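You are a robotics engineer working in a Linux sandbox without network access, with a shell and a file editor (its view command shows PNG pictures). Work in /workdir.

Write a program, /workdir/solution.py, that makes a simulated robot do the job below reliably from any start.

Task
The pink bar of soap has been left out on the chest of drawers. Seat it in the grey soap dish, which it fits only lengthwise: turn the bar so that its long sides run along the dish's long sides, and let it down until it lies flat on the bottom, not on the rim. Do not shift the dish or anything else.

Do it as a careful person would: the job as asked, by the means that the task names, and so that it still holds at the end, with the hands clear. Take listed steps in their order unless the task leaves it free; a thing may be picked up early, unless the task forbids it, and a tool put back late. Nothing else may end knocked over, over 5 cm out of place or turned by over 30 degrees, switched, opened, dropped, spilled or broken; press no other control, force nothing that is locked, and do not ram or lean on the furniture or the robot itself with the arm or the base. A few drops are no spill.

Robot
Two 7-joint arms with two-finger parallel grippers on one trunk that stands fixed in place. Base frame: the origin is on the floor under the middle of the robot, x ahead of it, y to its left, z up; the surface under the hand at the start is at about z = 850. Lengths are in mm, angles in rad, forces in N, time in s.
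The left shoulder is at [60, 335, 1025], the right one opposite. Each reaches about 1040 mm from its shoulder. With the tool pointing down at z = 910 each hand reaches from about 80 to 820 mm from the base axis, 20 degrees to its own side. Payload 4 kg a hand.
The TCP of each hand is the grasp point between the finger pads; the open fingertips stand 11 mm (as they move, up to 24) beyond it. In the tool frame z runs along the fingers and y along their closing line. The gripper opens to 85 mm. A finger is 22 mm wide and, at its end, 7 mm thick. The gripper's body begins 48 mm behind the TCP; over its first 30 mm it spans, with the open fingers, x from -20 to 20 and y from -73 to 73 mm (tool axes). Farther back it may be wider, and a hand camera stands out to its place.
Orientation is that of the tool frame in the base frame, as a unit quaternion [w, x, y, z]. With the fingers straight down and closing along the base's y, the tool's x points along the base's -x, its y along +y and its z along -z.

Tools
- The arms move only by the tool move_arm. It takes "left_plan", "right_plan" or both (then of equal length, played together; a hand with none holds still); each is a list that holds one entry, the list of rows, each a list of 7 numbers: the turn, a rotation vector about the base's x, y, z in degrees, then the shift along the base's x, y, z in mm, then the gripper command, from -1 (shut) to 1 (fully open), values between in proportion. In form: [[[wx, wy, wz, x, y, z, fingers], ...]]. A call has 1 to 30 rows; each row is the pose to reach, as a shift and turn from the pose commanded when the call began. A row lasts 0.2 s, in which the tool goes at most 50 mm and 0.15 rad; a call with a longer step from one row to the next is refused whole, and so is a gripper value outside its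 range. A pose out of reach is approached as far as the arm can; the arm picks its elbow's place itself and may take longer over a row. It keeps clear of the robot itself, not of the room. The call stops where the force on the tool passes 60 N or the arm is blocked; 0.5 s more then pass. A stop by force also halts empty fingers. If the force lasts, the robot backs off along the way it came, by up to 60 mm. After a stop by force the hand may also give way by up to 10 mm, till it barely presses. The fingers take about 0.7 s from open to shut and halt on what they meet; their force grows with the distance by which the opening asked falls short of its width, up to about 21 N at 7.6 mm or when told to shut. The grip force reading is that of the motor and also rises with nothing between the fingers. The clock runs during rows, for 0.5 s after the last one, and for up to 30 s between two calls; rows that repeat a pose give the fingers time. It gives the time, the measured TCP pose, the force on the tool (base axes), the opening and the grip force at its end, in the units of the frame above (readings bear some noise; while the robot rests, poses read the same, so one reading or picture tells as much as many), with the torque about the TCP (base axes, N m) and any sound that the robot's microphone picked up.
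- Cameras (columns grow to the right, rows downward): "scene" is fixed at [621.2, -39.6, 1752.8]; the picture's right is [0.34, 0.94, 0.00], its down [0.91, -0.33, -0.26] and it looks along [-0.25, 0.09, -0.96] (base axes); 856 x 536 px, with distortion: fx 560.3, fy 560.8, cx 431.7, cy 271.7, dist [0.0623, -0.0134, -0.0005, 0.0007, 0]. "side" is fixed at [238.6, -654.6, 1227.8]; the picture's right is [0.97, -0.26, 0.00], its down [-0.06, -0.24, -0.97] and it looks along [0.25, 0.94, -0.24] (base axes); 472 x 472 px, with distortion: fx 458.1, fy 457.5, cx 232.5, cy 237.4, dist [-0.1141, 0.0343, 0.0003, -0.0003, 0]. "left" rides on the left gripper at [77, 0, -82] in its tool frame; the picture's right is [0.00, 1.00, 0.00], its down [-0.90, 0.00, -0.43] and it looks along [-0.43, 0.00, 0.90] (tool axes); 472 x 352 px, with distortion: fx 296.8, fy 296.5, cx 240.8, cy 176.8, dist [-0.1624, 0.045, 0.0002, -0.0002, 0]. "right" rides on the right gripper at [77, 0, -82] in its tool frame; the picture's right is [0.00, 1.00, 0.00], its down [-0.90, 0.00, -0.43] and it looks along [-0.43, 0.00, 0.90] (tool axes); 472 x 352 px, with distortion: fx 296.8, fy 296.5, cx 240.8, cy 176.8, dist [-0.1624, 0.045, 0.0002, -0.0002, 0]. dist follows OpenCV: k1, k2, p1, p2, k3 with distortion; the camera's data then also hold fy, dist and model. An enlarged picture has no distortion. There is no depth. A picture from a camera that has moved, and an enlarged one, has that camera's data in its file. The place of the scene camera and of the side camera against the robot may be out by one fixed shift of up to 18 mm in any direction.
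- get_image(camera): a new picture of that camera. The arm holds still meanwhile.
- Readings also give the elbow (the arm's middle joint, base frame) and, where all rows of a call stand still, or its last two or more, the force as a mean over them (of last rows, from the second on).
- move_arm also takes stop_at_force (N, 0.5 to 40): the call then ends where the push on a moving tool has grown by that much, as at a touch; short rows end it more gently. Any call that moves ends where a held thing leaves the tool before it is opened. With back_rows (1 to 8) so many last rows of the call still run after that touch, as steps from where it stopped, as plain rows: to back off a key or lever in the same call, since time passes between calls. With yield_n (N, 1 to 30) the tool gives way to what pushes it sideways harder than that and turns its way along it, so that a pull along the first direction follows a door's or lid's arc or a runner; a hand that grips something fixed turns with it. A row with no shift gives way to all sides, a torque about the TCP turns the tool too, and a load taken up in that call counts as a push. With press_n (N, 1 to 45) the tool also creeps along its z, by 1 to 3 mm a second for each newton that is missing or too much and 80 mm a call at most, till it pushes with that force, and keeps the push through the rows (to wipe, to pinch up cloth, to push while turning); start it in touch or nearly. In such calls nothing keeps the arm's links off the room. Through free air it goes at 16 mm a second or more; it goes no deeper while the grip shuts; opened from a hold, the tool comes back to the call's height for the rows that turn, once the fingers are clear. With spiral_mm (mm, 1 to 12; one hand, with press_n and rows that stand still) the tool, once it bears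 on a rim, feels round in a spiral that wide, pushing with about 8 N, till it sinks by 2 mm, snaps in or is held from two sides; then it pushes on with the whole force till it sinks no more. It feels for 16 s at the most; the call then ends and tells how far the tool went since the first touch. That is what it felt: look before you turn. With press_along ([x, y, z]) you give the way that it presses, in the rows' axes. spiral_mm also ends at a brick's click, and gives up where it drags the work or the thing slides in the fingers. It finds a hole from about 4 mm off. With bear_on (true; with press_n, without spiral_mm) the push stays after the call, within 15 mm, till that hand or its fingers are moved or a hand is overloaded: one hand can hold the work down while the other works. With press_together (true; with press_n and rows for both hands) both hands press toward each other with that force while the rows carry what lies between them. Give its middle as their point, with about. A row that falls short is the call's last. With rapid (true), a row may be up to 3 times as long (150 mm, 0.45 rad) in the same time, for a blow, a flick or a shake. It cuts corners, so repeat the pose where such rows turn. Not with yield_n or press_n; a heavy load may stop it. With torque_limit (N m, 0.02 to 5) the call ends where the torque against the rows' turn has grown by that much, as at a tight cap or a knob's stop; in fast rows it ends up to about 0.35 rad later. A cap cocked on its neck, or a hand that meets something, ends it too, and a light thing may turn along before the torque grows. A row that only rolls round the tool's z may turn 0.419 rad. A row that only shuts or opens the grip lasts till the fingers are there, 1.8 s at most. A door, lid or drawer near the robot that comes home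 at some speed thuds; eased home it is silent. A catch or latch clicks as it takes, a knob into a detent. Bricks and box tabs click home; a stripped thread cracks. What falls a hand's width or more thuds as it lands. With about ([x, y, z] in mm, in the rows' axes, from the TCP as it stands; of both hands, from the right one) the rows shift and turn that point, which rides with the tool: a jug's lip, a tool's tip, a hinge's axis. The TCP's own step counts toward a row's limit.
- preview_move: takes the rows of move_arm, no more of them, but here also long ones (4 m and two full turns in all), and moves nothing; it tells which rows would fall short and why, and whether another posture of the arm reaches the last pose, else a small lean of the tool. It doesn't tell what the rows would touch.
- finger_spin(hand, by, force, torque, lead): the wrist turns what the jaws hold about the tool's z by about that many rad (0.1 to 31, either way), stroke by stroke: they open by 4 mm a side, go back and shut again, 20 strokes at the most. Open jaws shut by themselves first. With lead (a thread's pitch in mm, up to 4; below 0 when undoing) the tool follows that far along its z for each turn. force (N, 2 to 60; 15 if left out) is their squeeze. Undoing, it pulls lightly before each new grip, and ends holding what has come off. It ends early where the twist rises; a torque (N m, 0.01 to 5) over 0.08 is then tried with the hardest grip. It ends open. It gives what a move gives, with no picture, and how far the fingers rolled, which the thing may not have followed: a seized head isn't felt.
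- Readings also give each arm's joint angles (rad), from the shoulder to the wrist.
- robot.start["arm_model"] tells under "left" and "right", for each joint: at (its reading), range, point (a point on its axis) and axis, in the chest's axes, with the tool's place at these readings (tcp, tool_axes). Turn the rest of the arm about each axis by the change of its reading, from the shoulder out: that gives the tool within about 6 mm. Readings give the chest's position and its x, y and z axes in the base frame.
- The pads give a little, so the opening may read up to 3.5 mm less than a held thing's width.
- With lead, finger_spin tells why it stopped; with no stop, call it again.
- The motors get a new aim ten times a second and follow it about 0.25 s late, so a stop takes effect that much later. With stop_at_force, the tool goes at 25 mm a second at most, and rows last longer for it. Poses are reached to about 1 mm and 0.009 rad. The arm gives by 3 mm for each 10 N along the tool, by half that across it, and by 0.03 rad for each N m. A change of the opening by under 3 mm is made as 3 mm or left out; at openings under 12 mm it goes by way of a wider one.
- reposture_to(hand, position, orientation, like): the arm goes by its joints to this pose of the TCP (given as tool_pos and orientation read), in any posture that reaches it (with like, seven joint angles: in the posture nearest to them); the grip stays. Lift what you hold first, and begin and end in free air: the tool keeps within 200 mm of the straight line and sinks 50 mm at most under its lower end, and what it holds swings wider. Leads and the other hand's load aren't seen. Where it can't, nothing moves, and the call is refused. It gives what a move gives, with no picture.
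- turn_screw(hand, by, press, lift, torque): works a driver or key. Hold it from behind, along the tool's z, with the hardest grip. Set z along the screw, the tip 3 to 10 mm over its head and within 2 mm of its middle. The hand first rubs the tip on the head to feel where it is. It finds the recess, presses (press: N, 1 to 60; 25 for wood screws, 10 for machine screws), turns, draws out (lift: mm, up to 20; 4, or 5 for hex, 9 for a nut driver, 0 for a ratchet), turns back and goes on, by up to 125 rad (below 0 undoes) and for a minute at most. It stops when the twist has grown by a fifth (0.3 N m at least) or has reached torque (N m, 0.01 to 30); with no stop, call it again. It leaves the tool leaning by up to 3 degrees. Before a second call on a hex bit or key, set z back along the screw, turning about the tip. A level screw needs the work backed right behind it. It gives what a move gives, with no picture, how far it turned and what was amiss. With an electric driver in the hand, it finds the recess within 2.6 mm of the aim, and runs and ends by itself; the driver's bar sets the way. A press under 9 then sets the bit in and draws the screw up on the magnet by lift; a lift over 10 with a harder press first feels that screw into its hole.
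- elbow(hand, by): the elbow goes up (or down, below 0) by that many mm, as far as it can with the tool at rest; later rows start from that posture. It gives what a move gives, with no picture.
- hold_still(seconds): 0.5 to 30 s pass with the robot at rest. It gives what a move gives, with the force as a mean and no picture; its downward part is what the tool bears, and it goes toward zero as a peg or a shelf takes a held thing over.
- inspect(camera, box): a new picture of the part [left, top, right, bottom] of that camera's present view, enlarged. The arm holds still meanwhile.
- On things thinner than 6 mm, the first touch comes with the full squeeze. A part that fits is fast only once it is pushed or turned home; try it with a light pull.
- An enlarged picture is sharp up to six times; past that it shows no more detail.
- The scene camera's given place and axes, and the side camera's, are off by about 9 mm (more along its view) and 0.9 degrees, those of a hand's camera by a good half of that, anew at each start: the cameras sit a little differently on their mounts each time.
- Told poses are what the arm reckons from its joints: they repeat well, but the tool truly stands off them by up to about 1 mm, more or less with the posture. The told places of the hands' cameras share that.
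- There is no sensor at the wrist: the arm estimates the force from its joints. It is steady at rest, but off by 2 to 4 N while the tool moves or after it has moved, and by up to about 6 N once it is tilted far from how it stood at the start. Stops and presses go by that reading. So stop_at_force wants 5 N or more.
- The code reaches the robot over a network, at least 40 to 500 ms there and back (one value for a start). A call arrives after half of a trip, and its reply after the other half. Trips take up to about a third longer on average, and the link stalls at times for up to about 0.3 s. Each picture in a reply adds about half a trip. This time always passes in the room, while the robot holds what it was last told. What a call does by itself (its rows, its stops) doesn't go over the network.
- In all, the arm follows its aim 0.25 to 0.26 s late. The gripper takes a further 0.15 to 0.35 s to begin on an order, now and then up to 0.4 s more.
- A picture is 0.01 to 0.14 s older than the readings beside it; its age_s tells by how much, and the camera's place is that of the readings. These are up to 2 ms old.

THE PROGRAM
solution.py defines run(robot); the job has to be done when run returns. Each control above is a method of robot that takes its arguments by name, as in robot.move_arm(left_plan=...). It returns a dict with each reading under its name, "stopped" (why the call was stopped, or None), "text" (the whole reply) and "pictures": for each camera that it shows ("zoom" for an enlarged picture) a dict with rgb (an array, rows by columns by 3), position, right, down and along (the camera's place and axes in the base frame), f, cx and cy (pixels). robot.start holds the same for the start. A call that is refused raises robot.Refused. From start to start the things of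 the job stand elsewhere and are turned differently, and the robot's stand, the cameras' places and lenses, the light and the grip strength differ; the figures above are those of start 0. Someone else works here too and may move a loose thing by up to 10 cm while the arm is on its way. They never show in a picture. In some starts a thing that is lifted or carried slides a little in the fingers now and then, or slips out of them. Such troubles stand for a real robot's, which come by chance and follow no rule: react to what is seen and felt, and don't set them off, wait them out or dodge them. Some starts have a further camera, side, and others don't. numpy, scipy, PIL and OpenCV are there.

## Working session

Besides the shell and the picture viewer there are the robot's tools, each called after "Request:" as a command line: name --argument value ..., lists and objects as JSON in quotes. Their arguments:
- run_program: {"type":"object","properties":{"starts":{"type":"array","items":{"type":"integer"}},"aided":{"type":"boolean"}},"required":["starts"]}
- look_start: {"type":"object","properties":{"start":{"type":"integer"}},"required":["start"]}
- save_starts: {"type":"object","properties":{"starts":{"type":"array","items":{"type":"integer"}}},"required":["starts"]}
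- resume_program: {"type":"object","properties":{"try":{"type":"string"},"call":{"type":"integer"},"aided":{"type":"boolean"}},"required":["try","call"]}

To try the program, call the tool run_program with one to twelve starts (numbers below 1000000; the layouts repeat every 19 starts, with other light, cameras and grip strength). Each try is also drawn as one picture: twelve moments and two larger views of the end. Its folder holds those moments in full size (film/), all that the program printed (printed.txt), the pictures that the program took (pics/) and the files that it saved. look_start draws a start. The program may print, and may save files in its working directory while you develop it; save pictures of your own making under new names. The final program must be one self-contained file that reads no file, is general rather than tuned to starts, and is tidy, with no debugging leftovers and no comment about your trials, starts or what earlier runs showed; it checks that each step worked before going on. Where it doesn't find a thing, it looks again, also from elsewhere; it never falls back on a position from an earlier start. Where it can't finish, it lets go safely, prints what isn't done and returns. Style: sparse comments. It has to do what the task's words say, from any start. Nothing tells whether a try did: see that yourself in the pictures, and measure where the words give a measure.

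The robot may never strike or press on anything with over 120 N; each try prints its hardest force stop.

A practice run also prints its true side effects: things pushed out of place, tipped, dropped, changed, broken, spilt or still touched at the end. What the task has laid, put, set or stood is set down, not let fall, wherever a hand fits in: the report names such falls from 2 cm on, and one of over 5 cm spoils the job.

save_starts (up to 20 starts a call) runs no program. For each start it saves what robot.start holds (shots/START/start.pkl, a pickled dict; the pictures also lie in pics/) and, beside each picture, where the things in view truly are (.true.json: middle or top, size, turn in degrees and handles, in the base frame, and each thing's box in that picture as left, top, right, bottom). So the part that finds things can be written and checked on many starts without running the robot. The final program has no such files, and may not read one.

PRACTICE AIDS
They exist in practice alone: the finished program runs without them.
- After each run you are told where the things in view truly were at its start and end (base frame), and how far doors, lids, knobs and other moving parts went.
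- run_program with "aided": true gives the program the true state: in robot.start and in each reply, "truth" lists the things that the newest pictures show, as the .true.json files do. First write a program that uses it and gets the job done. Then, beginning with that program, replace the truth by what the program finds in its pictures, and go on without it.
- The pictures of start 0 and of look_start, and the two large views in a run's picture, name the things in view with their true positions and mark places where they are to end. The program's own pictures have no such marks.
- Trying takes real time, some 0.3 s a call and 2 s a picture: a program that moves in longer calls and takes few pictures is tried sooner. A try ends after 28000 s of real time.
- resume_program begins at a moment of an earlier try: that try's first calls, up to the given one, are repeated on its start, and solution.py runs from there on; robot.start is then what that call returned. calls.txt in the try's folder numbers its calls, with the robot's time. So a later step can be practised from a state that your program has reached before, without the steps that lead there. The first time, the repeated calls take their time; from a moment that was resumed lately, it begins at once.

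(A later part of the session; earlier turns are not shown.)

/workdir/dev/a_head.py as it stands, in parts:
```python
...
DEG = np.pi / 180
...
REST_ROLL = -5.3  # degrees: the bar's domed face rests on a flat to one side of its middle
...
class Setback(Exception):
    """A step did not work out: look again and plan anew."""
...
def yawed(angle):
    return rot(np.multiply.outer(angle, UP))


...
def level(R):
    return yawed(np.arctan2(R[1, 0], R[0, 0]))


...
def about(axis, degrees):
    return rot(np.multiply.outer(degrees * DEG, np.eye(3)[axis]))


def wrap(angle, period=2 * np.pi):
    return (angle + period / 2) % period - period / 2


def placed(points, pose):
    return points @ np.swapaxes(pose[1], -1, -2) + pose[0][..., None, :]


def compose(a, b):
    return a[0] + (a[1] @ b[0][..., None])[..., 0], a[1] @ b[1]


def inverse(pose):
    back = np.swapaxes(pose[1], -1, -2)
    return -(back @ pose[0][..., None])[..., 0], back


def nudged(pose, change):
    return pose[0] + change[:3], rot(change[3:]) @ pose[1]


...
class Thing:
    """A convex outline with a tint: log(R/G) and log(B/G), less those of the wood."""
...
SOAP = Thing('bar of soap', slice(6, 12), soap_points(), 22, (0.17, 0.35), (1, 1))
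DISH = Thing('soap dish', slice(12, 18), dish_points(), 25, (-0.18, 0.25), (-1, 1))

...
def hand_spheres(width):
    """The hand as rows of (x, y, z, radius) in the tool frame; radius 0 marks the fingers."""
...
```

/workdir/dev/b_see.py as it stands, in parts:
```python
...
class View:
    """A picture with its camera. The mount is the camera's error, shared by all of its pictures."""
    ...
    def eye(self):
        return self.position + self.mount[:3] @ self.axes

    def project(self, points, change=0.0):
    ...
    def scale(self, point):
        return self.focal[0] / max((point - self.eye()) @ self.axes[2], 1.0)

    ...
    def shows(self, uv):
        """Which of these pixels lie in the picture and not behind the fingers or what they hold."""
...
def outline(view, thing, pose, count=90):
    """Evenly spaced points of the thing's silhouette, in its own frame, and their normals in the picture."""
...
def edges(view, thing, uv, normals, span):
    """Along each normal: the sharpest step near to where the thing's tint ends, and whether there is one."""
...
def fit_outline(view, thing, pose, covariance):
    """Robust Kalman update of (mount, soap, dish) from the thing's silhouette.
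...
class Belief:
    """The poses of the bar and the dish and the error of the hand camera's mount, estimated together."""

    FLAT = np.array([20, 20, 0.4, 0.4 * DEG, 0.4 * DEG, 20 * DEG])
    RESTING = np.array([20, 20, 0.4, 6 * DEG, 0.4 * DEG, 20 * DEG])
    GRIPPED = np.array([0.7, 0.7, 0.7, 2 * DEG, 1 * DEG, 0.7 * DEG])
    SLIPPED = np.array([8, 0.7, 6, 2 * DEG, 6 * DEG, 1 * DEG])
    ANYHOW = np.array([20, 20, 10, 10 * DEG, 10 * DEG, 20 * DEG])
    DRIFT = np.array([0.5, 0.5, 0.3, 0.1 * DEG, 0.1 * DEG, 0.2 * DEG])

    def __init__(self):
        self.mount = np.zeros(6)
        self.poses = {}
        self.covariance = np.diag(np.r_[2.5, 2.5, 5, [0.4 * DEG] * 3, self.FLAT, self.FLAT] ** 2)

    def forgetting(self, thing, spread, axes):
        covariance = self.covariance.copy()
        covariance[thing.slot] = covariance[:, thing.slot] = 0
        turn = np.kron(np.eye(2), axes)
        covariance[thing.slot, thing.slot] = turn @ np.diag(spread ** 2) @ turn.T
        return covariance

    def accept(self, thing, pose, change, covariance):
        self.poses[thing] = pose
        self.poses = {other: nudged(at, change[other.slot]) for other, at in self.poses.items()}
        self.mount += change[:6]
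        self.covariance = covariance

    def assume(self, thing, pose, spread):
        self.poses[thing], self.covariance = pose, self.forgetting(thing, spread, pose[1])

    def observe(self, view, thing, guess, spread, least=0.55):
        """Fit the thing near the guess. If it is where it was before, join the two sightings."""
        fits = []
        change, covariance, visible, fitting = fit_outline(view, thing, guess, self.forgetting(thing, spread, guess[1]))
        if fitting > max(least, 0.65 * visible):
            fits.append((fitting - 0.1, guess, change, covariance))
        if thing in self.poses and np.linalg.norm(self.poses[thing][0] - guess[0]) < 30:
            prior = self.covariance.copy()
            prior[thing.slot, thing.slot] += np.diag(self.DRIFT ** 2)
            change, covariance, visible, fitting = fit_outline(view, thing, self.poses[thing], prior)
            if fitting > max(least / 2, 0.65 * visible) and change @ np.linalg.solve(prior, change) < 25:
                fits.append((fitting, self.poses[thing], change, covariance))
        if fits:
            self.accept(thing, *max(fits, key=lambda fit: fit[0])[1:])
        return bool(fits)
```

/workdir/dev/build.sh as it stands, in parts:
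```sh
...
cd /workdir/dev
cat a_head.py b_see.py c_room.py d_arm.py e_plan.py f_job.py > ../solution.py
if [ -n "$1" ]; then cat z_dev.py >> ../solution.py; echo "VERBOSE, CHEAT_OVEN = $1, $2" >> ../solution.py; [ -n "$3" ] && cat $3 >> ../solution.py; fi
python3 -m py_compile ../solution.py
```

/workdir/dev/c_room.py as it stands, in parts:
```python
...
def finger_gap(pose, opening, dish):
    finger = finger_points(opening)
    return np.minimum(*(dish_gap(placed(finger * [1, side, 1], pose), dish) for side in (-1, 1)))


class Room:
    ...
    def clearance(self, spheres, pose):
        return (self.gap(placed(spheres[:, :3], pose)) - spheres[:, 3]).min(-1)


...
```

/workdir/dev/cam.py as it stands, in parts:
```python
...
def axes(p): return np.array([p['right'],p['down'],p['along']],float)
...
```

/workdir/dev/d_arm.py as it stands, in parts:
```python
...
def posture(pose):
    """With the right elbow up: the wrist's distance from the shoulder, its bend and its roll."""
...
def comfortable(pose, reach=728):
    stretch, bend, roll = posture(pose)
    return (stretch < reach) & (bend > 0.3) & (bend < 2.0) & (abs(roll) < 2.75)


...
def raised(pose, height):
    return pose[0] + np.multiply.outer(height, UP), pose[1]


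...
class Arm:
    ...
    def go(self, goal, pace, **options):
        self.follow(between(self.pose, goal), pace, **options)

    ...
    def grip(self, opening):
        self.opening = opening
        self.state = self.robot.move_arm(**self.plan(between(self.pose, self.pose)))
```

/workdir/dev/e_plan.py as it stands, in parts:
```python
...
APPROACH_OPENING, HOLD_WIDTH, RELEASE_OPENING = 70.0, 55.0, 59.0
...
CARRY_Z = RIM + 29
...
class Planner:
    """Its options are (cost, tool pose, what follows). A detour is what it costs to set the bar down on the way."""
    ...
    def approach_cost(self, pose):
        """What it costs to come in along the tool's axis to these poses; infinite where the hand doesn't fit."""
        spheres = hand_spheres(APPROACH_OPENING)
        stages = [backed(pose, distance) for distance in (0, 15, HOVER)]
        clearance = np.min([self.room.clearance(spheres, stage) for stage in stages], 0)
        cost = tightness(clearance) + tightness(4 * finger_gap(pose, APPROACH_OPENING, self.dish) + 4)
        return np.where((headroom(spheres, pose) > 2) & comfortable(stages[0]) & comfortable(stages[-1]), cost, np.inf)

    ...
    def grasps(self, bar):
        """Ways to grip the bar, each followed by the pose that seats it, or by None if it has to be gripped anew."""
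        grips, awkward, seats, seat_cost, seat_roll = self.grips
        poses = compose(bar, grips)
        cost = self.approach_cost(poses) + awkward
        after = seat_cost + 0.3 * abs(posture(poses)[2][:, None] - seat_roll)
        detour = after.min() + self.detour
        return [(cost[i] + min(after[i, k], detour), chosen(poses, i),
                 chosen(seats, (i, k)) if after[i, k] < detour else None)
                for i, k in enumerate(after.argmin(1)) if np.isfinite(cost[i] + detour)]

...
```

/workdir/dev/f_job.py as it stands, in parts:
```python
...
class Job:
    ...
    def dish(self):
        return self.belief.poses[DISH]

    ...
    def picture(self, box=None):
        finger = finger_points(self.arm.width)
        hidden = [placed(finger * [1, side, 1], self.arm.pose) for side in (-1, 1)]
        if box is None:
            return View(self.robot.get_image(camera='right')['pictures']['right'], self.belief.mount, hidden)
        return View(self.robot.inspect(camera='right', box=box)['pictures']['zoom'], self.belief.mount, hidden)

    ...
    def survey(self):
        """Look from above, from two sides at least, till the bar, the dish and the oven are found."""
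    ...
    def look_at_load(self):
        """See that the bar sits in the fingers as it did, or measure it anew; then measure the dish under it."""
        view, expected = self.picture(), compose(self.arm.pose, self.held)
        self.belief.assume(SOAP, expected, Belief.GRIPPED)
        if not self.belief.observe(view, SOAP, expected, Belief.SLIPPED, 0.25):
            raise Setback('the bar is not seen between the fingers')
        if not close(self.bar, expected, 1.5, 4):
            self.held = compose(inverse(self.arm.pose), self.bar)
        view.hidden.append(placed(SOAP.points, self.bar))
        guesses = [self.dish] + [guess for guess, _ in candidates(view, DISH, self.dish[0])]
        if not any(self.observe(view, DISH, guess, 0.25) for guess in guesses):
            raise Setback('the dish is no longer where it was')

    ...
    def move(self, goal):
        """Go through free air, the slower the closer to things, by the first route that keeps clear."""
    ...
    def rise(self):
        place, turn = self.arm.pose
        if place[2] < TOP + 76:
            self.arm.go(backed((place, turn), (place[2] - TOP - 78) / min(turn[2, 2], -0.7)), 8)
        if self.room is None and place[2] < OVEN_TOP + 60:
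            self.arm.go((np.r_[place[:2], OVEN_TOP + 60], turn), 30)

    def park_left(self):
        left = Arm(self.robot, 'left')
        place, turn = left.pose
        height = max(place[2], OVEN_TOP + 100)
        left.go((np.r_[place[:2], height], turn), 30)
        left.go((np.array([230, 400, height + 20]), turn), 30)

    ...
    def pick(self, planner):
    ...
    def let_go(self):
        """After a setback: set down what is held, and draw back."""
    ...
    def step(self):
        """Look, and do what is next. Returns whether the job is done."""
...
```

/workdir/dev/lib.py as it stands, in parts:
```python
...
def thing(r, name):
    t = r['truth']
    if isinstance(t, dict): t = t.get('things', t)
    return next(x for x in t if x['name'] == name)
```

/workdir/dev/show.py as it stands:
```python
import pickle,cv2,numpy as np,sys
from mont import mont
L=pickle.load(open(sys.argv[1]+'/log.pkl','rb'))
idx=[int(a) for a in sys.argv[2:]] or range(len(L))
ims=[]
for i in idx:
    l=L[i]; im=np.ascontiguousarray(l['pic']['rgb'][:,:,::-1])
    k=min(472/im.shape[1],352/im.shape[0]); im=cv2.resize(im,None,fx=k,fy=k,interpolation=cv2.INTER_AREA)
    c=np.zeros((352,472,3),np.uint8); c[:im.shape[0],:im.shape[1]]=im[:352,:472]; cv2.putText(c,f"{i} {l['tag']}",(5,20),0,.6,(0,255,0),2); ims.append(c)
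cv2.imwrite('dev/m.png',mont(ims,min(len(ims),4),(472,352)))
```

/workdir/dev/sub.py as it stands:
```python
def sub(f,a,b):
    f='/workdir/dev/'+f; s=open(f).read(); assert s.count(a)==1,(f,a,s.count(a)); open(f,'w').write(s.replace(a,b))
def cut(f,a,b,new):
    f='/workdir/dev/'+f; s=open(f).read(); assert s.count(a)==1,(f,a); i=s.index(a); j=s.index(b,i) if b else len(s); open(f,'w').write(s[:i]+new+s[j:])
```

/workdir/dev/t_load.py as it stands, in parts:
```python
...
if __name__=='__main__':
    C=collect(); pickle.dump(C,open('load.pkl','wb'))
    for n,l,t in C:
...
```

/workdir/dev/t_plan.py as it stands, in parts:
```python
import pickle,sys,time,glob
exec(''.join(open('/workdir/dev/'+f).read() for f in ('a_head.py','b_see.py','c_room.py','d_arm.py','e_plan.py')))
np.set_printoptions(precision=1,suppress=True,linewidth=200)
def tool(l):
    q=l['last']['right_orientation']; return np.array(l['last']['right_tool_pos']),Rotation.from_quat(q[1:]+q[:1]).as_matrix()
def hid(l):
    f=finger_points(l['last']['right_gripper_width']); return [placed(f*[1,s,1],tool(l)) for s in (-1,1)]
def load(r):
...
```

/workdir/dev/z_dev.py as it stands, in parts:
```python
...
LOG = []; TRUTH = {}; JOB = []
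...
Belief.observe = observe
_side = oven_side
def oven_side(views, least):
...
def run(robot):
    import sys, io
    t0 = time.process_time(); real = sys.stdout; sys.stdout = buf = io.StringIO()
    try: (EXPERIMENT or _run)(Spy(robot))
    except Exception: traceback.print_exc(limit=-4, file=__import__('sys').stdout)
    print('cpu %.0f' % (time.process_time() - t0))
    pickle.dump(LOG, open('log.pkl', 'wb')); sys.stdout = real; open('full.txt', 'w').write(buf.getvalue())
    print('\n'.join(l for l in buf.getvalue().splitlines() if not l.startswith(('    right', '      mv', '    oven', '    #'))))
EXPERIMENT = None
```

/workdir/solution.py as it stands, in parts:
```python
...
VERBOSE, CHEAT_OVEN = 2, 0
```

```bash
cd /workdir; grep -n -B12 -A6 'left the tool' runs/025_start52/full.txt | cut -c1-220 | head -80; ls runs/025_start52/*.png; cat shots/100/pics/000_scene.true.json | python3 -c "
import json,sys
d=json.load(sys.stdin)
for t in (d if isinstance(d,list) else d.get('things',d)): print({k:v for k,v in t.items() if k!='box'})"
```

```text
12-  oven 226.4 225.0
13-      mv 20 25.6 [502.8, 119.5, 932.5] [1.0, 0.1, 0.4] 85.1  q7 -0.63/-0.67
14-      mv 21 27.0 [503.1, 119.2, 932.7] [0.7, -0.1, 0.7] 70.3  q7 -0.63/-0.66
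15-    rightz23 soap err [-0.9 -0.3 -0.2] -0.4 roll -6.4 pitch -0.1 /0 z 865
16-      mv 24 29.5 [504.6, 116.6, 912.1] [1.0, 0.7, 1.3] 70.0  q7 -0.63/-0.67
17-      mv 25 31.8 [504.7, 114.6, 878.0] [-0.1, 0.3, 0.2] 70.0  q7 -0.64/-0.68
18-    right26 soap err [-0.6 -0.7 -0.2] -0.5 roll -5.7 pitch -0.2 /0 z 865
19-      mv 27 34.2 [504.9, 114.7, 878.8] [-0.4, 0.2, 2.7] 54.0  q7 -0.64/-0.68
20-    # held true [ 0.7 -0.5 13.3] est [ 0.   0.  14.1] [506 114 903] y10 t1 dish [578 -22 862] y-167 t0
21-      mv 28 35.9 [505.1, 114.6, 916.3] [0.0, 0.2, -1.1] 54.0  q7 -0.64/-0.68
22-  pick t36 w 54.0 [506 114 903] y10 t1 [578 -22 862] y-167 t0
23-    # held true [ -4.2 -30.5  42.8] est [ 0.   0.  14.1] [549  37 871] y13 t25 dish [580 -28 862] y-167 t0
24:      mv 30 39.4 [558.6, 12.1, 916.5] [-0.1, 0.4, 0.5] 0.0 stopped in row 9 (right hand): the held thing left the tool; the commanded pose is now the measured one q7 -0.42/-0.46
25-  seat t39 w 0.0 [549  37 871] y13 t25 [580 -28 862] y-167 t0
26:Setback: stopped in row 9 (right hand): the held thing left the tool; the commanded pose is now the measured one.
27-      mv 31 41.2 [558.7, 12.1, 916.3] [-0.1, 0.4, 0.6] 58.8  q7 -0.42/-0.46
28-      mv 32 43.2 [558.3, 13.2, 931.9] [-0.1, -0.1, -0.5] 58.8  q7 -0.42/-0.46
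29-  let_go t43 w 58.8 [549  39 865] y12 t11 [580 -28 862] y-167 t0
30-      mv 35 49.9 [492.3, -53.9, 1189.7] [-0.8, 0.7, 0.9] 58.8  q7 2.25/2.44
31-      mv 36 51.3 [492.4, -54.1, 1189.8] [-0.7, 0.7, 0.8] 84.8  q7 2.24/2.43
32-    rightz38 soap err [-1.   0.4 -3.4] -0.3 roll 4.6 pitch 3.5 /11 z 865
runs/025_start52/film.png
{'name': 'bar of soap', 'centre': [657.0, 64.0, 865.0], 'size': [87.0, 57.0, 30.0], 'yaw': -36.0, 'tilt': 0, 'foot_top_z': [850.0, 880.0]}
{'name': 'soap dish', 'centre': [798.0, -62.0, 862.0], 'size': [125.0, 90.0, 24.0], 'yaw': 101.0, 'tilt': 0, 'foot_top_z': [850.0, 874.0]}
{'name': 'mini oven temperature dial', 'centre': [583.0, 159.0, 1042.0], 'handles': [[584.0, 159.0, 1042.0]], 'moves': 'turns', 'axis': [1.0, 0.0, 0.0], 'pivot': [593.0, 159.0, 1042.0], 'now': -0.0, 'shut_open': [0.0, 270.0]}
{'name': 'mini oven timer dial', 'centre': [583.0, 159.0, 944.0], 'handles': [[584.0, 159.0, 944.0]], 'moves': 'turns', 'axis': [1.0, 0.0, 0.0], 'pivot': [593.0, 159.0, 944.0], 'now': 0.0, 'shut_open': [0.0, 270.0]}
{'name': 'mini oven door', 'centre': [597.0, 379.0, 993.0], 'handles': [[553.0, 383.0, 1088.0]], 'moves': 'turns', 'axis': [0.0, -1.0, 0.0], 'pivot': [597.0, 340.0, 872.0], 'now': -0.0, 'shut_open': [0.0, 88.0]}
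{'name': 'polymer clay bear', 'centre': [615.0, -135.0, 857.0], 'size': [45.0, 37.0, 6.0], 'yaw': -100.0, 'tilt': 0, 'foot_top_z': [854.0, 860.0]}
{'name': 'small baking tin', 'centre': [614.0, -100.0, 857.0], 'size': [170.0, 130.0, 14.0], 'yaw': 90.0, 'tilt': 0, 'foot_top_z': [850.0, 864.0]}
{'name': 'polymer clay heart', 'centre': [613.0, -65.0, 857.0], 'size': [40.0, 34.0, 6.0], 'yaw': -100.0, 'tilt': 0, 'foot_top_z': [854.0, 860.0]}
{'name': 'dial', 'centre': [814.0, -230.0, 898.0], 'moves': 'turns', 'axis': [0.0, 0.0, -1.0], 'pivot': [814.0, -230.0, 889.0], 'now': 0.0, 'shut_open': [0.0, 355.0]}
```

View /workdir/runs/025_start52/film.png

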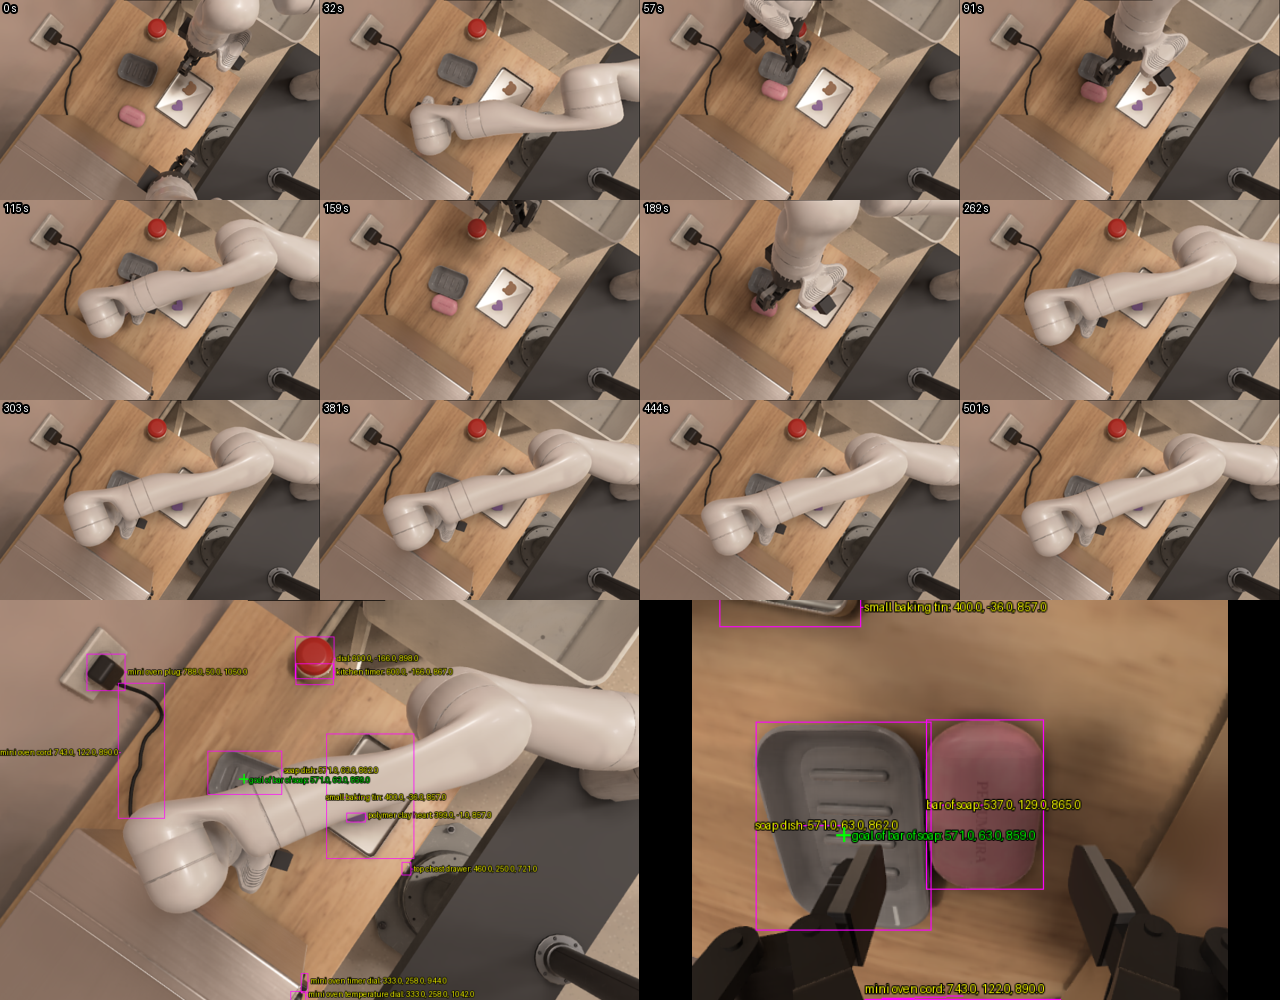

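```bash
cd /workdir/dev; python3 t_load.py 2>&1 | cut -c1-130
```

```text
012_start0   prior [ 0.5 -0.3  0.1] t0/0         [ 0.2 -0.2 -0.9] p0 t1 0.96        [ 0.2 -0.4 -2.2] p2 t2 0.96        0.62
012_start1   prior [-0.7 -0.8 -0.2] t1/0         [ 0.2 -1.   0. ] p-0 t0 0.75       [ 3.1 -0.2 -3.4] p-4 t3 1.00       0.73
012_start2   prior [ 0.5  0.2 -0.3] t0/0         [ 0.3 -0.1 -0.8] p-0 t0 0.79       [-0.9 -0.7 -2.7] p-6 t6 0.92       0.54
012_start3   prior [-0.2  0.5  0.5] t1/1         [-0.4  0.4  0.1] p-0 t0 1.00       [-1.4  0.3 -0.7] p-6 t6 0.98       0.57
012_start3   prior [-0.3  0.1  6.3] t1/3         [-0.2 -0.4  6.1] p0 t1 0.30        [-0.1 -0.5 -2.5] p-2 t2 1.00       0.73
012_start7   prior [-0.5 -0.1  0.6] t1/1         [ 0.4  0.1 -0.3] p-0 t1 0.94       [ 1.4  0.2 -2.4] p-2 t3 0.98       0.73
013_start24  prior [ 1.2 -0.3 -0.1] t10/11       [ 0.4 -0.4 -0.6] p1 t9 0.97        [-0.5  0.  -2.2] p3 t10 0.98       0.71
013_start26  prior [-0.5 -0.1  2.3] t1/3         [-0.6  0.6  1.4] p1 t0 0.69        [ 1.5 -0.3 -3.4] p-5 t5 0.97       0.73
013_start4   prior [ 0.6 -0.8  0.5] t0/0         [ 0.5 -0.6 -0.6] p-0 t1 0.85       [ 0.8 -0.5 -2.6] p-2 t2 0.95       0.73
013_start6   prior [-3.9 -0.2 -0. ] t0/3         [-2.9  0.4 -0.6] p-0 t0 0.83       [-1.8  0.6 -2.3] p3 t4 0.96        0.52
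013_start8   prior [-0.7 -0.1  1.6] t0/8         [-0.8  0.3  1.1] p-0 t0 0.73       [-0.3 -0.3 -1.7] p8 t8 0.92        0.68
013_start9   prior [-0.4  0.3  0.3] t0/3         [-0.   0.8 -0.3] p-0 t1 0.83       [-0.   0.4 -3. ] p5 t5 0.95        0.71
015_start29  prior [ 0.1 -0.3  1.7] t1/1         [-0.1 -0.   0.9] p0 t1 0.73        [ 2.6 -1.4 -2.8] p-3 t3 1.00       0.72
015_start30  prior [-0.5  1.1  1.9] t1/4         [-0.2  0.9  0.8] p-1 t1 0.66       [-0.8 -0.4 -4.7] p7 t8 0.98        0.63
015_start31  prior [-1.7  0.7 -0.7] t1/0         [-0.5  0.7 -1. ] p-1 t1 0.97       [ 0.7  0.5 -3. ] p-3 t4 1.00       0.71
015_start32  prior [ 2.5 -0.1 -0.7] t0/3         [ 1.8 -0.4 -0.6] p1 t1 0.73        [-1.   0.1 -3.4] p3 t4 0.92        0.71
015_start34  prior [ 0.4 -0.4 -0. ] t1/0         [ 0.5 -0.1 -0.9] p0 t1 0.80        [ 1.7 -0.7 -3.6] p6 t5 0.98        0.47
015_start35  prior [ 1.6 -0.2 -0.9] t0/4         [ 1.4 -0.3 -1. ] p-2 t3 0.97       [ 1.8 -0.1 -2.2] p-4 t5 1.00       0.70
015_start36  prior [-0.8 -0.4  0.3] t1/0         [-0.5 -0.2 -0.4] p-0 t1 0.81       [ 0.5 -0.  -2.7] p-3 t3 0.98       0.60
015_start37  prior [ 0.6  0.  -0.2] t0/0         [ 0.8  0.5 -0.6] p-0 t2 0.77       [ 1.6  0.1 -3.4] p-4 t5 0.92       0.70
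016_start40  prior [ 1.6 -0.8  6.8] t11/11       [ 2.3 -0.9  6.4] p-0 t11 0.37      [ 0.3 -0.2 -0.8] p-6 t12 0.90      0.68
016_start42  prior [ 0.   0.4 -0.2] t11/11       [ 0.5  0.4 -0.7] p-0 t10 0.82      [ 0.7  0.3 -3. ] p-5 t12 1.00      0.56
016_start47  prior [ 0.9 -0.3  0.2] t10/10       [ 0.6 -1.  -0.3] p0 t9 0.83        [ 0.2 -1.  -2. ] p3 t9 0.94        0.60
018_start38  prior [-0.8  0.7  6.9] t0/5         [-1.5  1.5  6.3] p0 t1 0.46        [ 0.8  0.2 -0.1] p3 t4 0.96        0.54
022_start42  prior [-0.1 -0.3  0.1] t11/11       [ 0.5 -0.5 -0.5] p-0 t11 1.00      [ 0.7 -0.3 -2.4] p-4 t12 1.00      0.51
022_start43  prior [ 1.3 -0.5 -0.4] t11/18       [ 0.8  0.3 -1.3] p-0 t9 0.87       [ 0.1  0.8 -3.2] p-3 t10 0.93      0.51
022_start47  prior [ 0.9  0.4 -0.2] t11/12       [ 1.  -0.3 -0.7] p0 t11 0.81       [ 0.8 -0.1 -2.5] p3 t11 0.91       0.60
022_start57  prior [-0.6 -0.2 -0.9] t11/11       [-0.2 -0.1 -1.3] p1 t10 0.87       [ 0.1  0.3 -3.1] p5 t11 1.00       0.63
023_start42  prior [0.5 0.6 0.6] t11/12          [ 0.7  0.1 -0.4] p-0 t10 0.91      [ 1.6  0.2 -2.4] p-3 t11 0.98      0.67
023_start47  prior [1.  0.5 0.5] t11/11          [ 0.9 -0.3 -0.2] p-0 t10 0.79      [ 0.4 -0.2 -2.5] p3 t11 0.92       0.59
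023_start49  prior [-0.1 -1.5  1.5] t11/11       [-0.8 -1.8  0.7] p-0 t12 0.75      [-1.8 -1.1 -2.5] p4 t12 0.94       0.58
023_start62  prior [ 0.8 -0.1  0.5] t8/9         [ 0.6 -0.2 -0.7] p1 t7 0.98        [-0.  -0.  -2.2] p2 t8 1.00        0.71
024_start47  prior [ 0.8 -0.4 -0.1] t1/0         [ 0.7 -0.9 -0.6] p1 t1 0.98        [ 0.5 -1.  -2. ] p3 t3 1.00        0.61
024_start48  prior [-0.1  0.4  2.5] t0/4         [-0.5 -0.1  2.2] p0 t0 0.60        [ 2.1  0.  -3.7] p5 t5 0.90        0.43
024_start62  prior [ 1.  -0.   1.5] t8/9         [ 0.9 -0.1  0.3] p0 t7 0.92        [ 0.2  0.1 -1.7] p2 t8 1.00        0.72
025_start48  prior [-0.3 -0.2  0.4] t0/0         [ 0.2 -0.  -0. ] p-0 t1 0.84       [ 2.2  0.3 -2.6] p-3 t3 1.00       0.71
025_start50  prior [ 0.1 -0.5  1.5] t0/1         [-0.1 -0.9  0.4] p1 t1 0.68        [ 0.7 -1.2 -3.9] p-5 t5 0.94       0.70
025_start51  prior [ 0.1 -0.5  0.6] t0/3         [-0.  -0.7 -0.3] p0 t1 0.91        [-1.8 -0.5 -2.4] p2 t3 0.97        0.71
025_start52  prior [-1.5 -1.7 -1. ] t0/8         [-1.   0.1 -1.2] p-1 t3 0.87       [-0.5  0.2 -1.9] p-2 t3 0.95       0.81
025_start53  prior [-0.2 -0.3 -0.2] t0/0         [-0.4  0.4 -0.6] p1 t1 0.84        [-0.3  0.5 -2.4] p5 t6 0.97        0.64
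025_start54  prior [-0.4  0.2 -0.5] t1/2         [-0.1  0.  -1. ] p-1 t1 0.92       [ 0.6  0.2 -3. ] p-3 t3 1.00       0.70
025_start54  prior [-0.7 -0.3  0.2] t1/7         [-0.3 -0.3 -0.7] p0 t3 0.80        [ 0.8  0.2 -3.8] p-3 t4 1.00       0.72
```

```bash
cd /workdir/dev; cat > t_load2.py <<'E'
from t_plan import *
C=pickle.load(open('load.pkl','rb'))
import matplotlib; matplotlib.use('Agg')
E
python3 -c "import matplotlib" 2>&1; cat > t_load2.py <<'E'
from t_plan import *
C=pickle.load(open('load.pkl','rb'))
rows=[]
for n,l,t in C:
    v=View(l['pic'],l['mount'].copy(),hid(l)); exp=compose(tool(l),l['held'])
    e=(exp[0]-t['centre'])
    if np.abs(e).max()>1.3: continue
    pts,nr=outline(v,SOAP,exp); uv=v.project(placed(pts,exp)); sc=v.scale(exp[0])
    f,st=edges(v,SOAP,uv,nr,3*sc); vis=v.shows(uv)&st
    miss=np.sum((f-uv)*nr,1)/sc
    ang=np.degrees(np.arctan2(nr[:,1],nr[:,0]))
    rows.append([np.median(miss[vis&(abs(wrap(ang-a,360))<22)]) if (vis&(abs(wrap(ang-a,360))<22)).sum()>1 else np.nan for a in range(0,360,45)])
    print(n,'%.1f'%sc,np.array(rows[-1]))
print(np.nanmedian(rows,0))
E
python3 t_load2.py 2>&1 | tail -32; cd ..; python3 dev/show.py runs/025_start50 $(python3 - <<'E'
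import pickle
L=pickle.load(open('/workdir/runs/025_start50/log.pkl','rb'))
print(*[i for i,l in enumerate(L) if l.get('held') is not None][:2])
E
)
```

```text
Traceback (most recent call last):
  File "<string>", line 1, in <module>
    import matplotlib
ModuleNotFoundError: No module named 'matplotlib'
012_start0 2.4 [-1.4 -0.9 -0.6 -0.5 -0.1  0.2 -0.4 -0.5]
012_start1 2.3 [-0.6  0.7  0.8 -1.  -2.1 -2.  -1.1 -1.1]
012_start2 2.6 [-1.8 -0.9  nan -0.4 -0.2  0.2  0.3 -0.8]
012_start3 2.5 [-0.8 -0.5  nan -0.4 -0.9 -0.2  0.2 -0.1]
012_start7 2.4 [-0.9 -0.7 -0.  -0.6 -1.3 -1.1 -0.7 -0.9]
013_start24 2.5 [-0.8  0.3  0.6 -0.2 -1.2 -1.3 -0.7 -0.8]
013_start4 2.6 [-0.3 -0.9 -0.9 -1.5 -1.8 -0.5  0.5  0.3]
013_start9 2.4 [-1.  -1.3 -0.7 -0.6 -1.2 -0.1  0.6  0.1]
015_start34 2.6 [-1.3  nan  nan  nan -1.1 -0.5  0.  -0.4]
015_start36 2.7 [-0.4 -0.2  nan -1.1 -1.8 -0.8  0.2 -0. ]
015_start37 2.5 [-1.8 -1.  -0.1 -0.6 -1.  -0.4 -0.  -1.2]
016_start42 2.6 [-1.7 -0.6  nan  0.1 -0.5 -0.5 -0.4 -1.2]
016_start47 2.6 [ 0.9  0.7  nan -1.1 -2.4 -1.4 -0.   0.4]
022_start42 2.6 [-1.3 -0.4  nan  0.3 -0.7 -0.7 -0.5 -1.1]
022_start47 2.6 [ 0.8  0.4  nan -1.2 -2.3 -1.   0.5  0.8]
022_start57 2.6 [-1.3 -0.7 -0.3 -0.6 -0.6  0.6  1.   0.3]
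023_start42 2.6 [-2.2 -1.4 -0.5 -0.1  0.3  0.6  0.3 -1.4]
023_start47 2.6 [ 1.   0.6  nan -1.4 -2.8 -1.6  0.1  0.7]
023_start62 2.6 [-0.1 -0.6 -0.6 -1.3 -1.7 -0.9  0.5  0.4]
024_start47 2.6 [ 0.3  0.4  0.3 -0.6 -1.7 -0.8  0.2  0.3]
025_start48 2.5 [-0.5  0.1  0.  -1.  -1.8 -1.3 -0.1 -0.4]
025_start51 2.6 [-0.8 -1.6 -0.8 -0.6 -0.9 -0.1  0.8  0.1]
025_start53 2.3 [-2.1 -1.2  0.5  0.7  0.4  0.3 -0.2 -1.4]
025_start54 2.6 [-0.9 -0.4  0.1 -0.6 -1.  -0.4  0.1 -0.5]
025_start54 2.6 [-1.  -0.1 -0.9 -2.  -1.9 -0.8 -0.2 -0.7]
[-0.9 -0.5 -0.2 -0.6 -1.2 -0.5  0.1 -0.4]
```

View /workdir/dev/m.png

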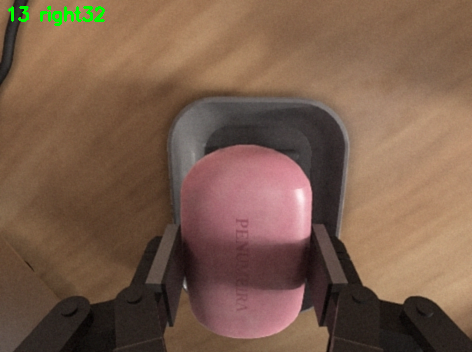

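```bash
cd /workdir/dev; cat > t_load3.py <<'E'
from t_plan import *
out={}
for r in sorted(glob.glob('../runs/02*/log.pkl')+glob.glob('../runs/015*/log.pkl')):
    L=pickle.load(open(r,'rb'))
    for l in L:
        if l.get('held') is not None or not l.get('truth'): continue
        t=[t for t in l['truth'] if t['name']=='bar of soap']
        for n,ok,p,m in l.get('fits',[]):
            if n=='bar of soap' and ok and t and t[0]['centre'][2]==865 and t[0]['tilt']==0:
                v=View(l['pic'],m,hid(l)); d=(p[0]-v.eye())@v.axes[2]
                p=np.r_[p[0][:2],865],p[1]
                pts,nr=outline(v,SOAP,p); uv=v.project(placed(pts,p)); sc=v.scale(p[0])
                f,st=edges(v,SOAP,uv,nr,2.5*sc); vis=v.shows(uv)&st
                miss=np.sum((f-uv)*nr,1)/sc
                g=lambda k: np.median(miss[vis&k]) if (vis&k).sum()>2 else np.nan
                side=g((abs(pts[:,0])<28)&(pts[:,1]>0))+g((abs(pts[:,0])<28)&(pts[:,1]<0))
                end=g((abs(pts[:,1])<14)&(pts[:,0]>0))+g((abs(pts[:,1])<14)&(pts[:,0]<0))
                out.setdefault(('zoom' if 'z' in l['tag'] else 'full', 100*int(d/100)),[]).append((side/2,end/2,sc))
np.set_printoptions(precision=2)
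for k in sorted(out): print(k,len(out[k]),np.nanmedian(out[k],0))
E
python3 t_load3.py 2>&1 | tail -12
```

```text
('full', 100) 38 [0.07 0.1  2.47]
('zoom', 100) 49 [0.04 0.06 2.53]
('zoom', 300) 2 [0.05 0.   2.34]
('zoom', 400) 89 [-0.   -0.01  2.68]
```

```bash
cd /workdir/dev; cat > t_load4.py <<'E'
from t_plan import *
C=pickle.load(open('load.pkl','rb'))
P=Thing('x',SOAP.slot,SOAP.points*[1,0.963,1],22,SOAP.tint,SOAP.contrast)
E=[]
for n,l,t in C:
    v=View(l['pic'],l['mount'].copy(),hid(l)); exp=compose(tool(l),l['held']); B=Belief(); B.covariance[:6,:6]=np.diag(np.r_[.3,.3,.5,[.1*DEG]*3]**2)
    def tilt(R): return np.arccos((R@about(0,-REST_ROLL))[2,2])/DEG
    out=[f"{n:12s} prior {(exp[0]-t['centre'])@level(exp[1])} t{tilt(exp[1]):.0f}/{t['tilt']}".ljust(48)]
    e=[(exp[0]-t['centre'])@level(exp[1])]
    for sp in (B.GRIPPED,np.array([8,.7,5,2*DEG,4*DEG,1*DEG])):
        ch,cov,vis,fit=fit_outline(v,P,exp,B.forgetting(SOAP,sp,exp[1])); p=nudged(exp,ch[6:12])
        out.append(f"{(p[0]-t['centre'])@level(exp[1])} p{(ch[9:12]@exp[1])[1]/DEG:.0f} t{tilt(p[1]):.0f} {fit/vis:.2f}".ljust(34)); e.append((p[0]-t['centre'])@level(exp[1]))
    print(*out,'%.2f'%vis); E.append(e)
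print(np.mean(E,0),np.std(E,0))
E
python3 t_load4.py 2>&1 | cut -c1-130
```

```text
012_start0   prior [ 0.5 -0.3  0.1] t0/0         [0.5 0.1 0.1] p-1 t1 1.00          [0.3 0.2 0.4] p-2 t2 1.00          0.63
012_start1   prior [-0.7 -0.8 -0.2] t1/0         [ 0.2 -0.2 -0.1] p-0 t0 1.00       [ 0.7 -0.2 -0.4] p-1 t1 1.00       0.73
012_start2   prior [ 0.5  0.2 -0.3] t0/0         [ 0.4 -0.3 -0.2] p-0 t0 1.00       [ 0.3 -0.3 -0.2] p-0 t0 1.00       0.54
012_start3   prior [-0.2  0.5  0.5] t1/1         [-0.4  0.5  0.8] p-0 t0 1.00       [-0.4  0.5  1. ] p-0 t0 1.00       0.58
012_start3   prior [-0.3  0.1  6.3] t1/3         [-0.1  0.2  5.7] p-1 t1 0.48       [-0.3 -0.2  0.6] p3 t3 1.00        0.73
012_start7   prior [-0.5 -0.1  0.6] t1/1         [-0.1 -0.   0.5] p1 t1 1.00        [ 0.1 -0.   0.4] p1 t1 1.00        0.74
013_start24  prior [ 1.2 -0.3 -0.1] t10/11       [ 0.8 -0.6  0.2] p0 t10 1.00       [ 0.7 -0.7  0.3] p0 t10 1.00       0.72
013_start26  prior [-0.5 -0.1  2.3] t1/3         [-0.3 -0.3  1. ] p-0 t0 1.00       [ 0.2 -0.4 -0.5] p-1 t2 1.00       0.73
013_start4   prior [ 0.6 -0.8  0.5] t0/0         [ 0.3 -0.3  0.1] p1 t1 1.00        [ 0.1 -0.3  0.1] p1 t1 1.00        0.73
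013_start6   prior [-3.9 -0.2 -0. ] t0/3         [-3.   0.7  0.3] p-0 t0 1.00       [-2.8  0.7  0.4] p-1 t1 1.00       0.52
013_start8   prior [-0.7 -0.1  1.6] t0/8         [-0.9 -0.6  0.9] p1 t1 1.00        [-0.8 -0.6  0.2] p2 t2 1.00        0.71
013_start9   prior [-0.4  0.3  0.3] t0/3         [0.1 0.3 0.1] p-0 t1 1.00          [ 0.2  0.3 -0.1] p0 t1 1.00        0.71
015_start29  prior [ 0.1 -0.3  1.7] t1/1         [ 0.2 -1.   0.6] p-0 t1 1.00       [ 0.6 -1.  -0.2] p-1 t1 1.00       0.73
015_start30  prior [-0.5  1.1  1.9] t1/4         [-0.4  0.1  0.7] p-1 t0 0.93       [-0.4 -0.2 -1.5] p2 t2 0.98        0.64
015_start31  prior [-1.7  0.7 -0.7] t1/0         [-0.9  0.5 -0.3] p0 t0 1.00        [-0.8  0.5 -0.1] p0 t0 1.00        0.72
015_start32  prior [ 2.5 -0.1 -0.7] t0/3         [ 1.9  0.2 -0.7] p0 t2 0.95        [ 1.5  0.2 -1. ] p1 t2 0.97        0.70
015_start34  prior [ 0.4 -0.4 -0. ] t1/0         [ 0.5 -0.3 -0.2] p0 t0 1.00        [ 0.6 -0.4 -0.4] p1 t1 1.00        0.48
015_start35  prior [ 1.6 -0.2 -0.9] t0/4         [ 0.8 -0.2 -0.2] p-1 t2 1.00       [ 0.5 -0.2  0.4] p-1 t2 0.98       0.71
015_start36  prior [-0.8 -0.4  0.3] t1/0         [-0.9  0.1  0.1] p-0 t1 1.00       [-0.8  0.1  0. ] p-0 t1 1.00       0.59
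015_start37  prior [ 0.6  0.  -0.2] t0/0         [ 0.8 -0.2 -0.5] p-0 t1 0.98       [ 0.9 -0.2 -1.1] p-1 t2 0.98       0.71
016_start40  prior [ 1.6 -0.8  6.8] t11/11       [ 2.2 -0.7  6.3] p-0 t11 0.56      [ 1.1 -0.4  0.7] p1 t11 0.98       0.71
016_start42  prior [ 0.   0.4 -0.2] t11/11       [ 0.4 -0.   0. ] p-0 t11 1.00      [ 0.5 -0.   0.2] p-0 t11 1.00      0.54
016_start47  prior [ 0.9 -0.3  0.2] t10/10       [ 0.9 -1.5  0.3] p0 t10 1.00       [ 0.9 -1.6  0.6] p-0 t10 1.00      0.60
018_start38  prior [-0.8  0.7  6.9] t0/5         [-1.5  0.7  6.1] p1 t1 0.65        [-0.3  0.2  1.2] p-2 t2 0.98       0.57
022_start42  prior [-0.1 -0.3  0.1] t11/11       [ 0.3 -0.6  0.4] p-0 t11 1.00      [ 0.4 -0.6  0.7] p-1 t11 1.00      0.53
022_start43  prior [ 1.3 -0.5 -0.4] t11/18       [ 0.9  0.2 -0.4] p0 t11 1.00       [ 0.8  0.2 -0.5] p0 t11 1.00       0.49
022_start47  prior [ 0.9  0.4 -0.2] t11/12       [ 1.3 -0.8 -0.2] p-0 t12 1.00      [ 1.5 -0.8  0. ] p-0 t11 1.00      0.59
022_start57  prior [-0.6 -0.2 -0.9] t11/11       [ 0.1 -0.  -0.7] p1 t10 1.00       [ 0.4 -0.1 -0.6] p1 t11 1.00       0.64
023_start42  prior [0.5 0.6 0.6] t11/12          [ 0.3 -0.3  0.2] p0 t11 1.00       [ 0.2 -0.2  0.2] p0 t11 1.00       0.66
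023_start47  prior [1.  0.5 0.5] t11/11          [ 1.  -0.9  0.2] p-0 t11 1.00      [ 1.  -0.8  0.1] p-0 t11 1.00      0.59
023_start49  prior [-0.1 -1.5  1.5] t11/11       [-0.7 -1.4  1. ] p0 t11 0.96       [-1.  -1.4  0.2] p1 t11 0.96       0.57
023_start62  prior [ 0.8 -0.1  0.5] t8/9         [ 1.1 -0.7  0.3] p-0 t8 1.00       [ 1.2 -0.7  0.2] p-1 t8 1.00       0.72
024_start47  prior [ 0.8 -0.4 -0.1] t1/0         [ 1.1 -1.1  0.4] p0 t1 1.00        [ 1.2 -1.1  0.8] p-0 t1 1.00       0.60
024_start48  prior [-0.1  0.4  2.5] t0/4         [-0.3  0.7  1.5] p0 t1 0.97        [ 0.3  0.4 -0.4] p1 t1 1.00        0.43
024_start62  prior [ 1.  -0.   1.5] t8/9         [ 1.4 -0.6  1. ] p-0 t8 0.99       [ 1.4 -0.6  0.7] p-0 t8 0.99       0.74
025_start48  prior [-0.3 -0.2  0.4] t0/0         [-0.1  0.4  0.3] p-0 t1 1.00       [0.  0.4 0.2] p-0 t1 1.00          0.70
025_start50  prior [ 0.1 -0.5  1.5] t0/1         [-0.1 -0.7  0.2] p-0 t0 1.00       [ 0.  -0.8 -1. ] p-1 t1 1.00       0.71
025_start51  prior [ 0.1 -0.5  0.6] t0/3         [ 0.6 -0.4  0.1] p-0 t2 0.97       [ 0.7 -0.4  0.1] p-0 t2 0.97       0.71
025_start52  prior [-1.5 -1.7 -1. ] t0/8         [-1.3  0.3 -0.3] p0 t3 0.91        [-1.5  0.4  0.7] p1 t3 0.91        0.83
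025_start53  prior [-0.2 -0.3 -0.2] t0/0         [-0.3  0.7 -0.1] p0 t0 1.00        [-0.4  0.7  0.1] p-0 t0 1.00       0.66
025_start54  prior [-0.4  0.2 -0.5] t1/2         [-0.5  0.2 -0.4] p-0 t0 1.00       [-0.5  0.2 -0.3] p-0 t0 1.00       0.71
025_start54  prior [-0.7 -0.3  0.2] t1/7         [-0.4  0.  -0.6] p0 t3 1.00        [-0.2  0.1 -1.2] p-0 t3 1.00       0.72
[[ 0.  -0.1  0.8]
 [ 0.1 -0.2  0.6]
 [ 0.2 -0.2  0. ]] [[1.  0.5 1.8]
 [0.9 0.6 1.6]
 [0.8 0.5 0.6]]
```

```bash
cd /workdir/dev; python3 - <<'E'
from sub import *
sub('a_head.py', "DISH = Thing('soap dish'", "PINCHED = Thing('bar of soap', SOAP.slot, SOAP.points * [1, 0.963, 1], 22, SOAP.tint, SOAP.contrast)\nDISH = Thing('soap dish'")
sub('b_see.py', """    GRIPPED = np.array([0.7, 0.7, 0.7, 2 * DEG, 1 * DEG, 0.7 * DEG])
    SLIPPED = np.array([8, 0.7, 6, 2 * DEG, 6 * DEG, 1 * DEG])
""", """    GRIPPED = np.array([8, 0.7, 5, 2 * DEG, 4 * DEG, 1 * DEG])
""")
sub('b_see.py', """    def observe(self, view, thing, guess, spread, least=0.55):""", """    def refit(self, view, thing, shape, guess, spread, least):
        \"\"\"Fit this shape of the thing near the guess, whatever was seen of it before.\"\"\"
        change, covariance, visible, fitting = fit_outline(view, shape, guess, self.forgetting(thing, spread, guess[1]))
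        if fitting > max(least, 0.65 * visible):
            self.accept(thing, guess, change, covariance)
            return True
        return False

    def observe(self, view, thing, guess, spread, least=0.55):""")
cut('f_job.py', "        self.belief.assume(SOAP, expected, Belief.GRIPPED)", "        view.hidden.append", """        if not self.belief.refit(view, SOAP, PINCHED, expected, Belief.GRIPPED, 0.25):
            raise Setback('the bar is not seen between the fingers')
        self.held = compose(inverse(self.arm.pose), self.bar)
""")
sub('f_job.py', "See that the bar sits in the fingers as it did, or measure it anew; then measure the dish under it.", "Measure how the bar sits in the fingers, and then the dish under it.")
sub('e_plan.py', "        cost = self.approach_cost(poses) + awkward\n        after", "        cost = np.where(finger_gap(poses, HOLD_WIDTH, self.dish) > 0, self.approach_cost(poses) + awkward, np.inf)\n        after")
E
cat > x_drop.py <<'E'
TRIALS = 3
def EXPERIMENT(robot):
    job = Job(robot); job.park_left()
    rng = np.random.default_rng(int(robot.start['right_tool_pos'][0] * 10) + SEED)
    def finish():
        for k in range(8):
            try:
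                if job.step(): return k
            except (Setback, robot.Refused) as why:
                print(f'Setback: {str(why)[:60]}.')
                with contextlib.suppress(robot.Refused): job.let_go()
        return -1
    for trial in range(TRIALS):
        try:
            job.survey(); planner = Planner(job.room, job.dish, 100)
            if not planner.grasps(job.bar): print('no grasp'); return
            job.pick(planner)
            for _ in range(300):
                r, a = rng.uniform(*RANGE), rng.uniform(0, 2 * np.pi)
                bar = compose(job.arm.pose, job.held)
                want = np.r_[job.dish[0][:2] + r * np.array([np.cos(a), np.sin(a)]), CARRY_Z], about(2, rng.uniform(-70, 70)) @ bar[1]
                pose = compose(want, inverse(job.held))
                if comfortable(pose) and job.room.clearance(hand_spheres(85), pose) > 5 and abs(posture(pose)[2] - posture(job.arm.pose)[2]) < 2: break
            job.move(pose)
        except Setback as why:
            print('prep', why); job.let_go(); continue
        job.belief.assume(SOAP, compose(job.arm.pose, job.held), Belief.ANYHOW); job.held = None
        job.arm.grip(75); job.arm.go(raised(job.arm.pose, 20), 5); job.rise(); job.picture()
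        d0 = dict(TRUTH['soap dish']); t = TRUTH['bar of soap']
        rel = (np.array(t['centre']) - d0['centre']) @ yawed(d0['yaw'] * DEG)
        print('DROP', len(LOG), rel.round(), 'yaw %.0f tilt %d' % (wrap(t['yaw'] - d0['yaw'], 180), t['tilt']))
        job.detours = job.nudges = 0
        k = finish(); t = TRUTH['bar of soap']; d = TRUTH['soap dish']
        print('END', k, ((np.array(t['centre']) - d['centre']) @ yawed(d['yaw'] * DEG)).round(), 't', t['tilt'], 'dish moved', np.subtract(d['centre'], d0['centre'])[:2], d['yaw'] - d0['yaw'])
        if k < 0: return
SEED, RANGE = 0, (25, 75)
QUIET = ('  pick', '  seat', '  slide', '  let_go', '  set_down', '  oven')
E
python3 - <<'E'
from sub import *
sub('z_dev.py', "'    oven', '    #'))))", "'    oven', '    #') + QUIET)))")
sub('z_dev.py', "EXPERIMENT = None", "EXPERIMENT = None\nQUIET = ('  oven',)")
sub('z_dev.py', "_side = oven_side", """_refit = Belief.refit
def refit(self, view, thing, shape, guess, *a):
    ok = _refit(self, view, thing, shape, guess, *a); t = TRUTH.get(thing.name)
    if t and VERBOSE: print('   ', LOG[-1]['tag'], 'held', 'err', (self.poses[thing][0] - t['centre']) if ok else 'no fit')
    return ok
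Belief.refit = refit
_side = oven_side""")
E
cd ..; dev/build.sh 2 0 x_drop.py; python3 dev/t_plan.py runs/015_start29
```

```text
runs/015_start29 back 778.0 grasps 52 direct 52 ease 4.2 seat min 0.6 1.6s best direct True rests 152 [423.1 155.9 865. ] 130 ease 2.8 1.1s
```

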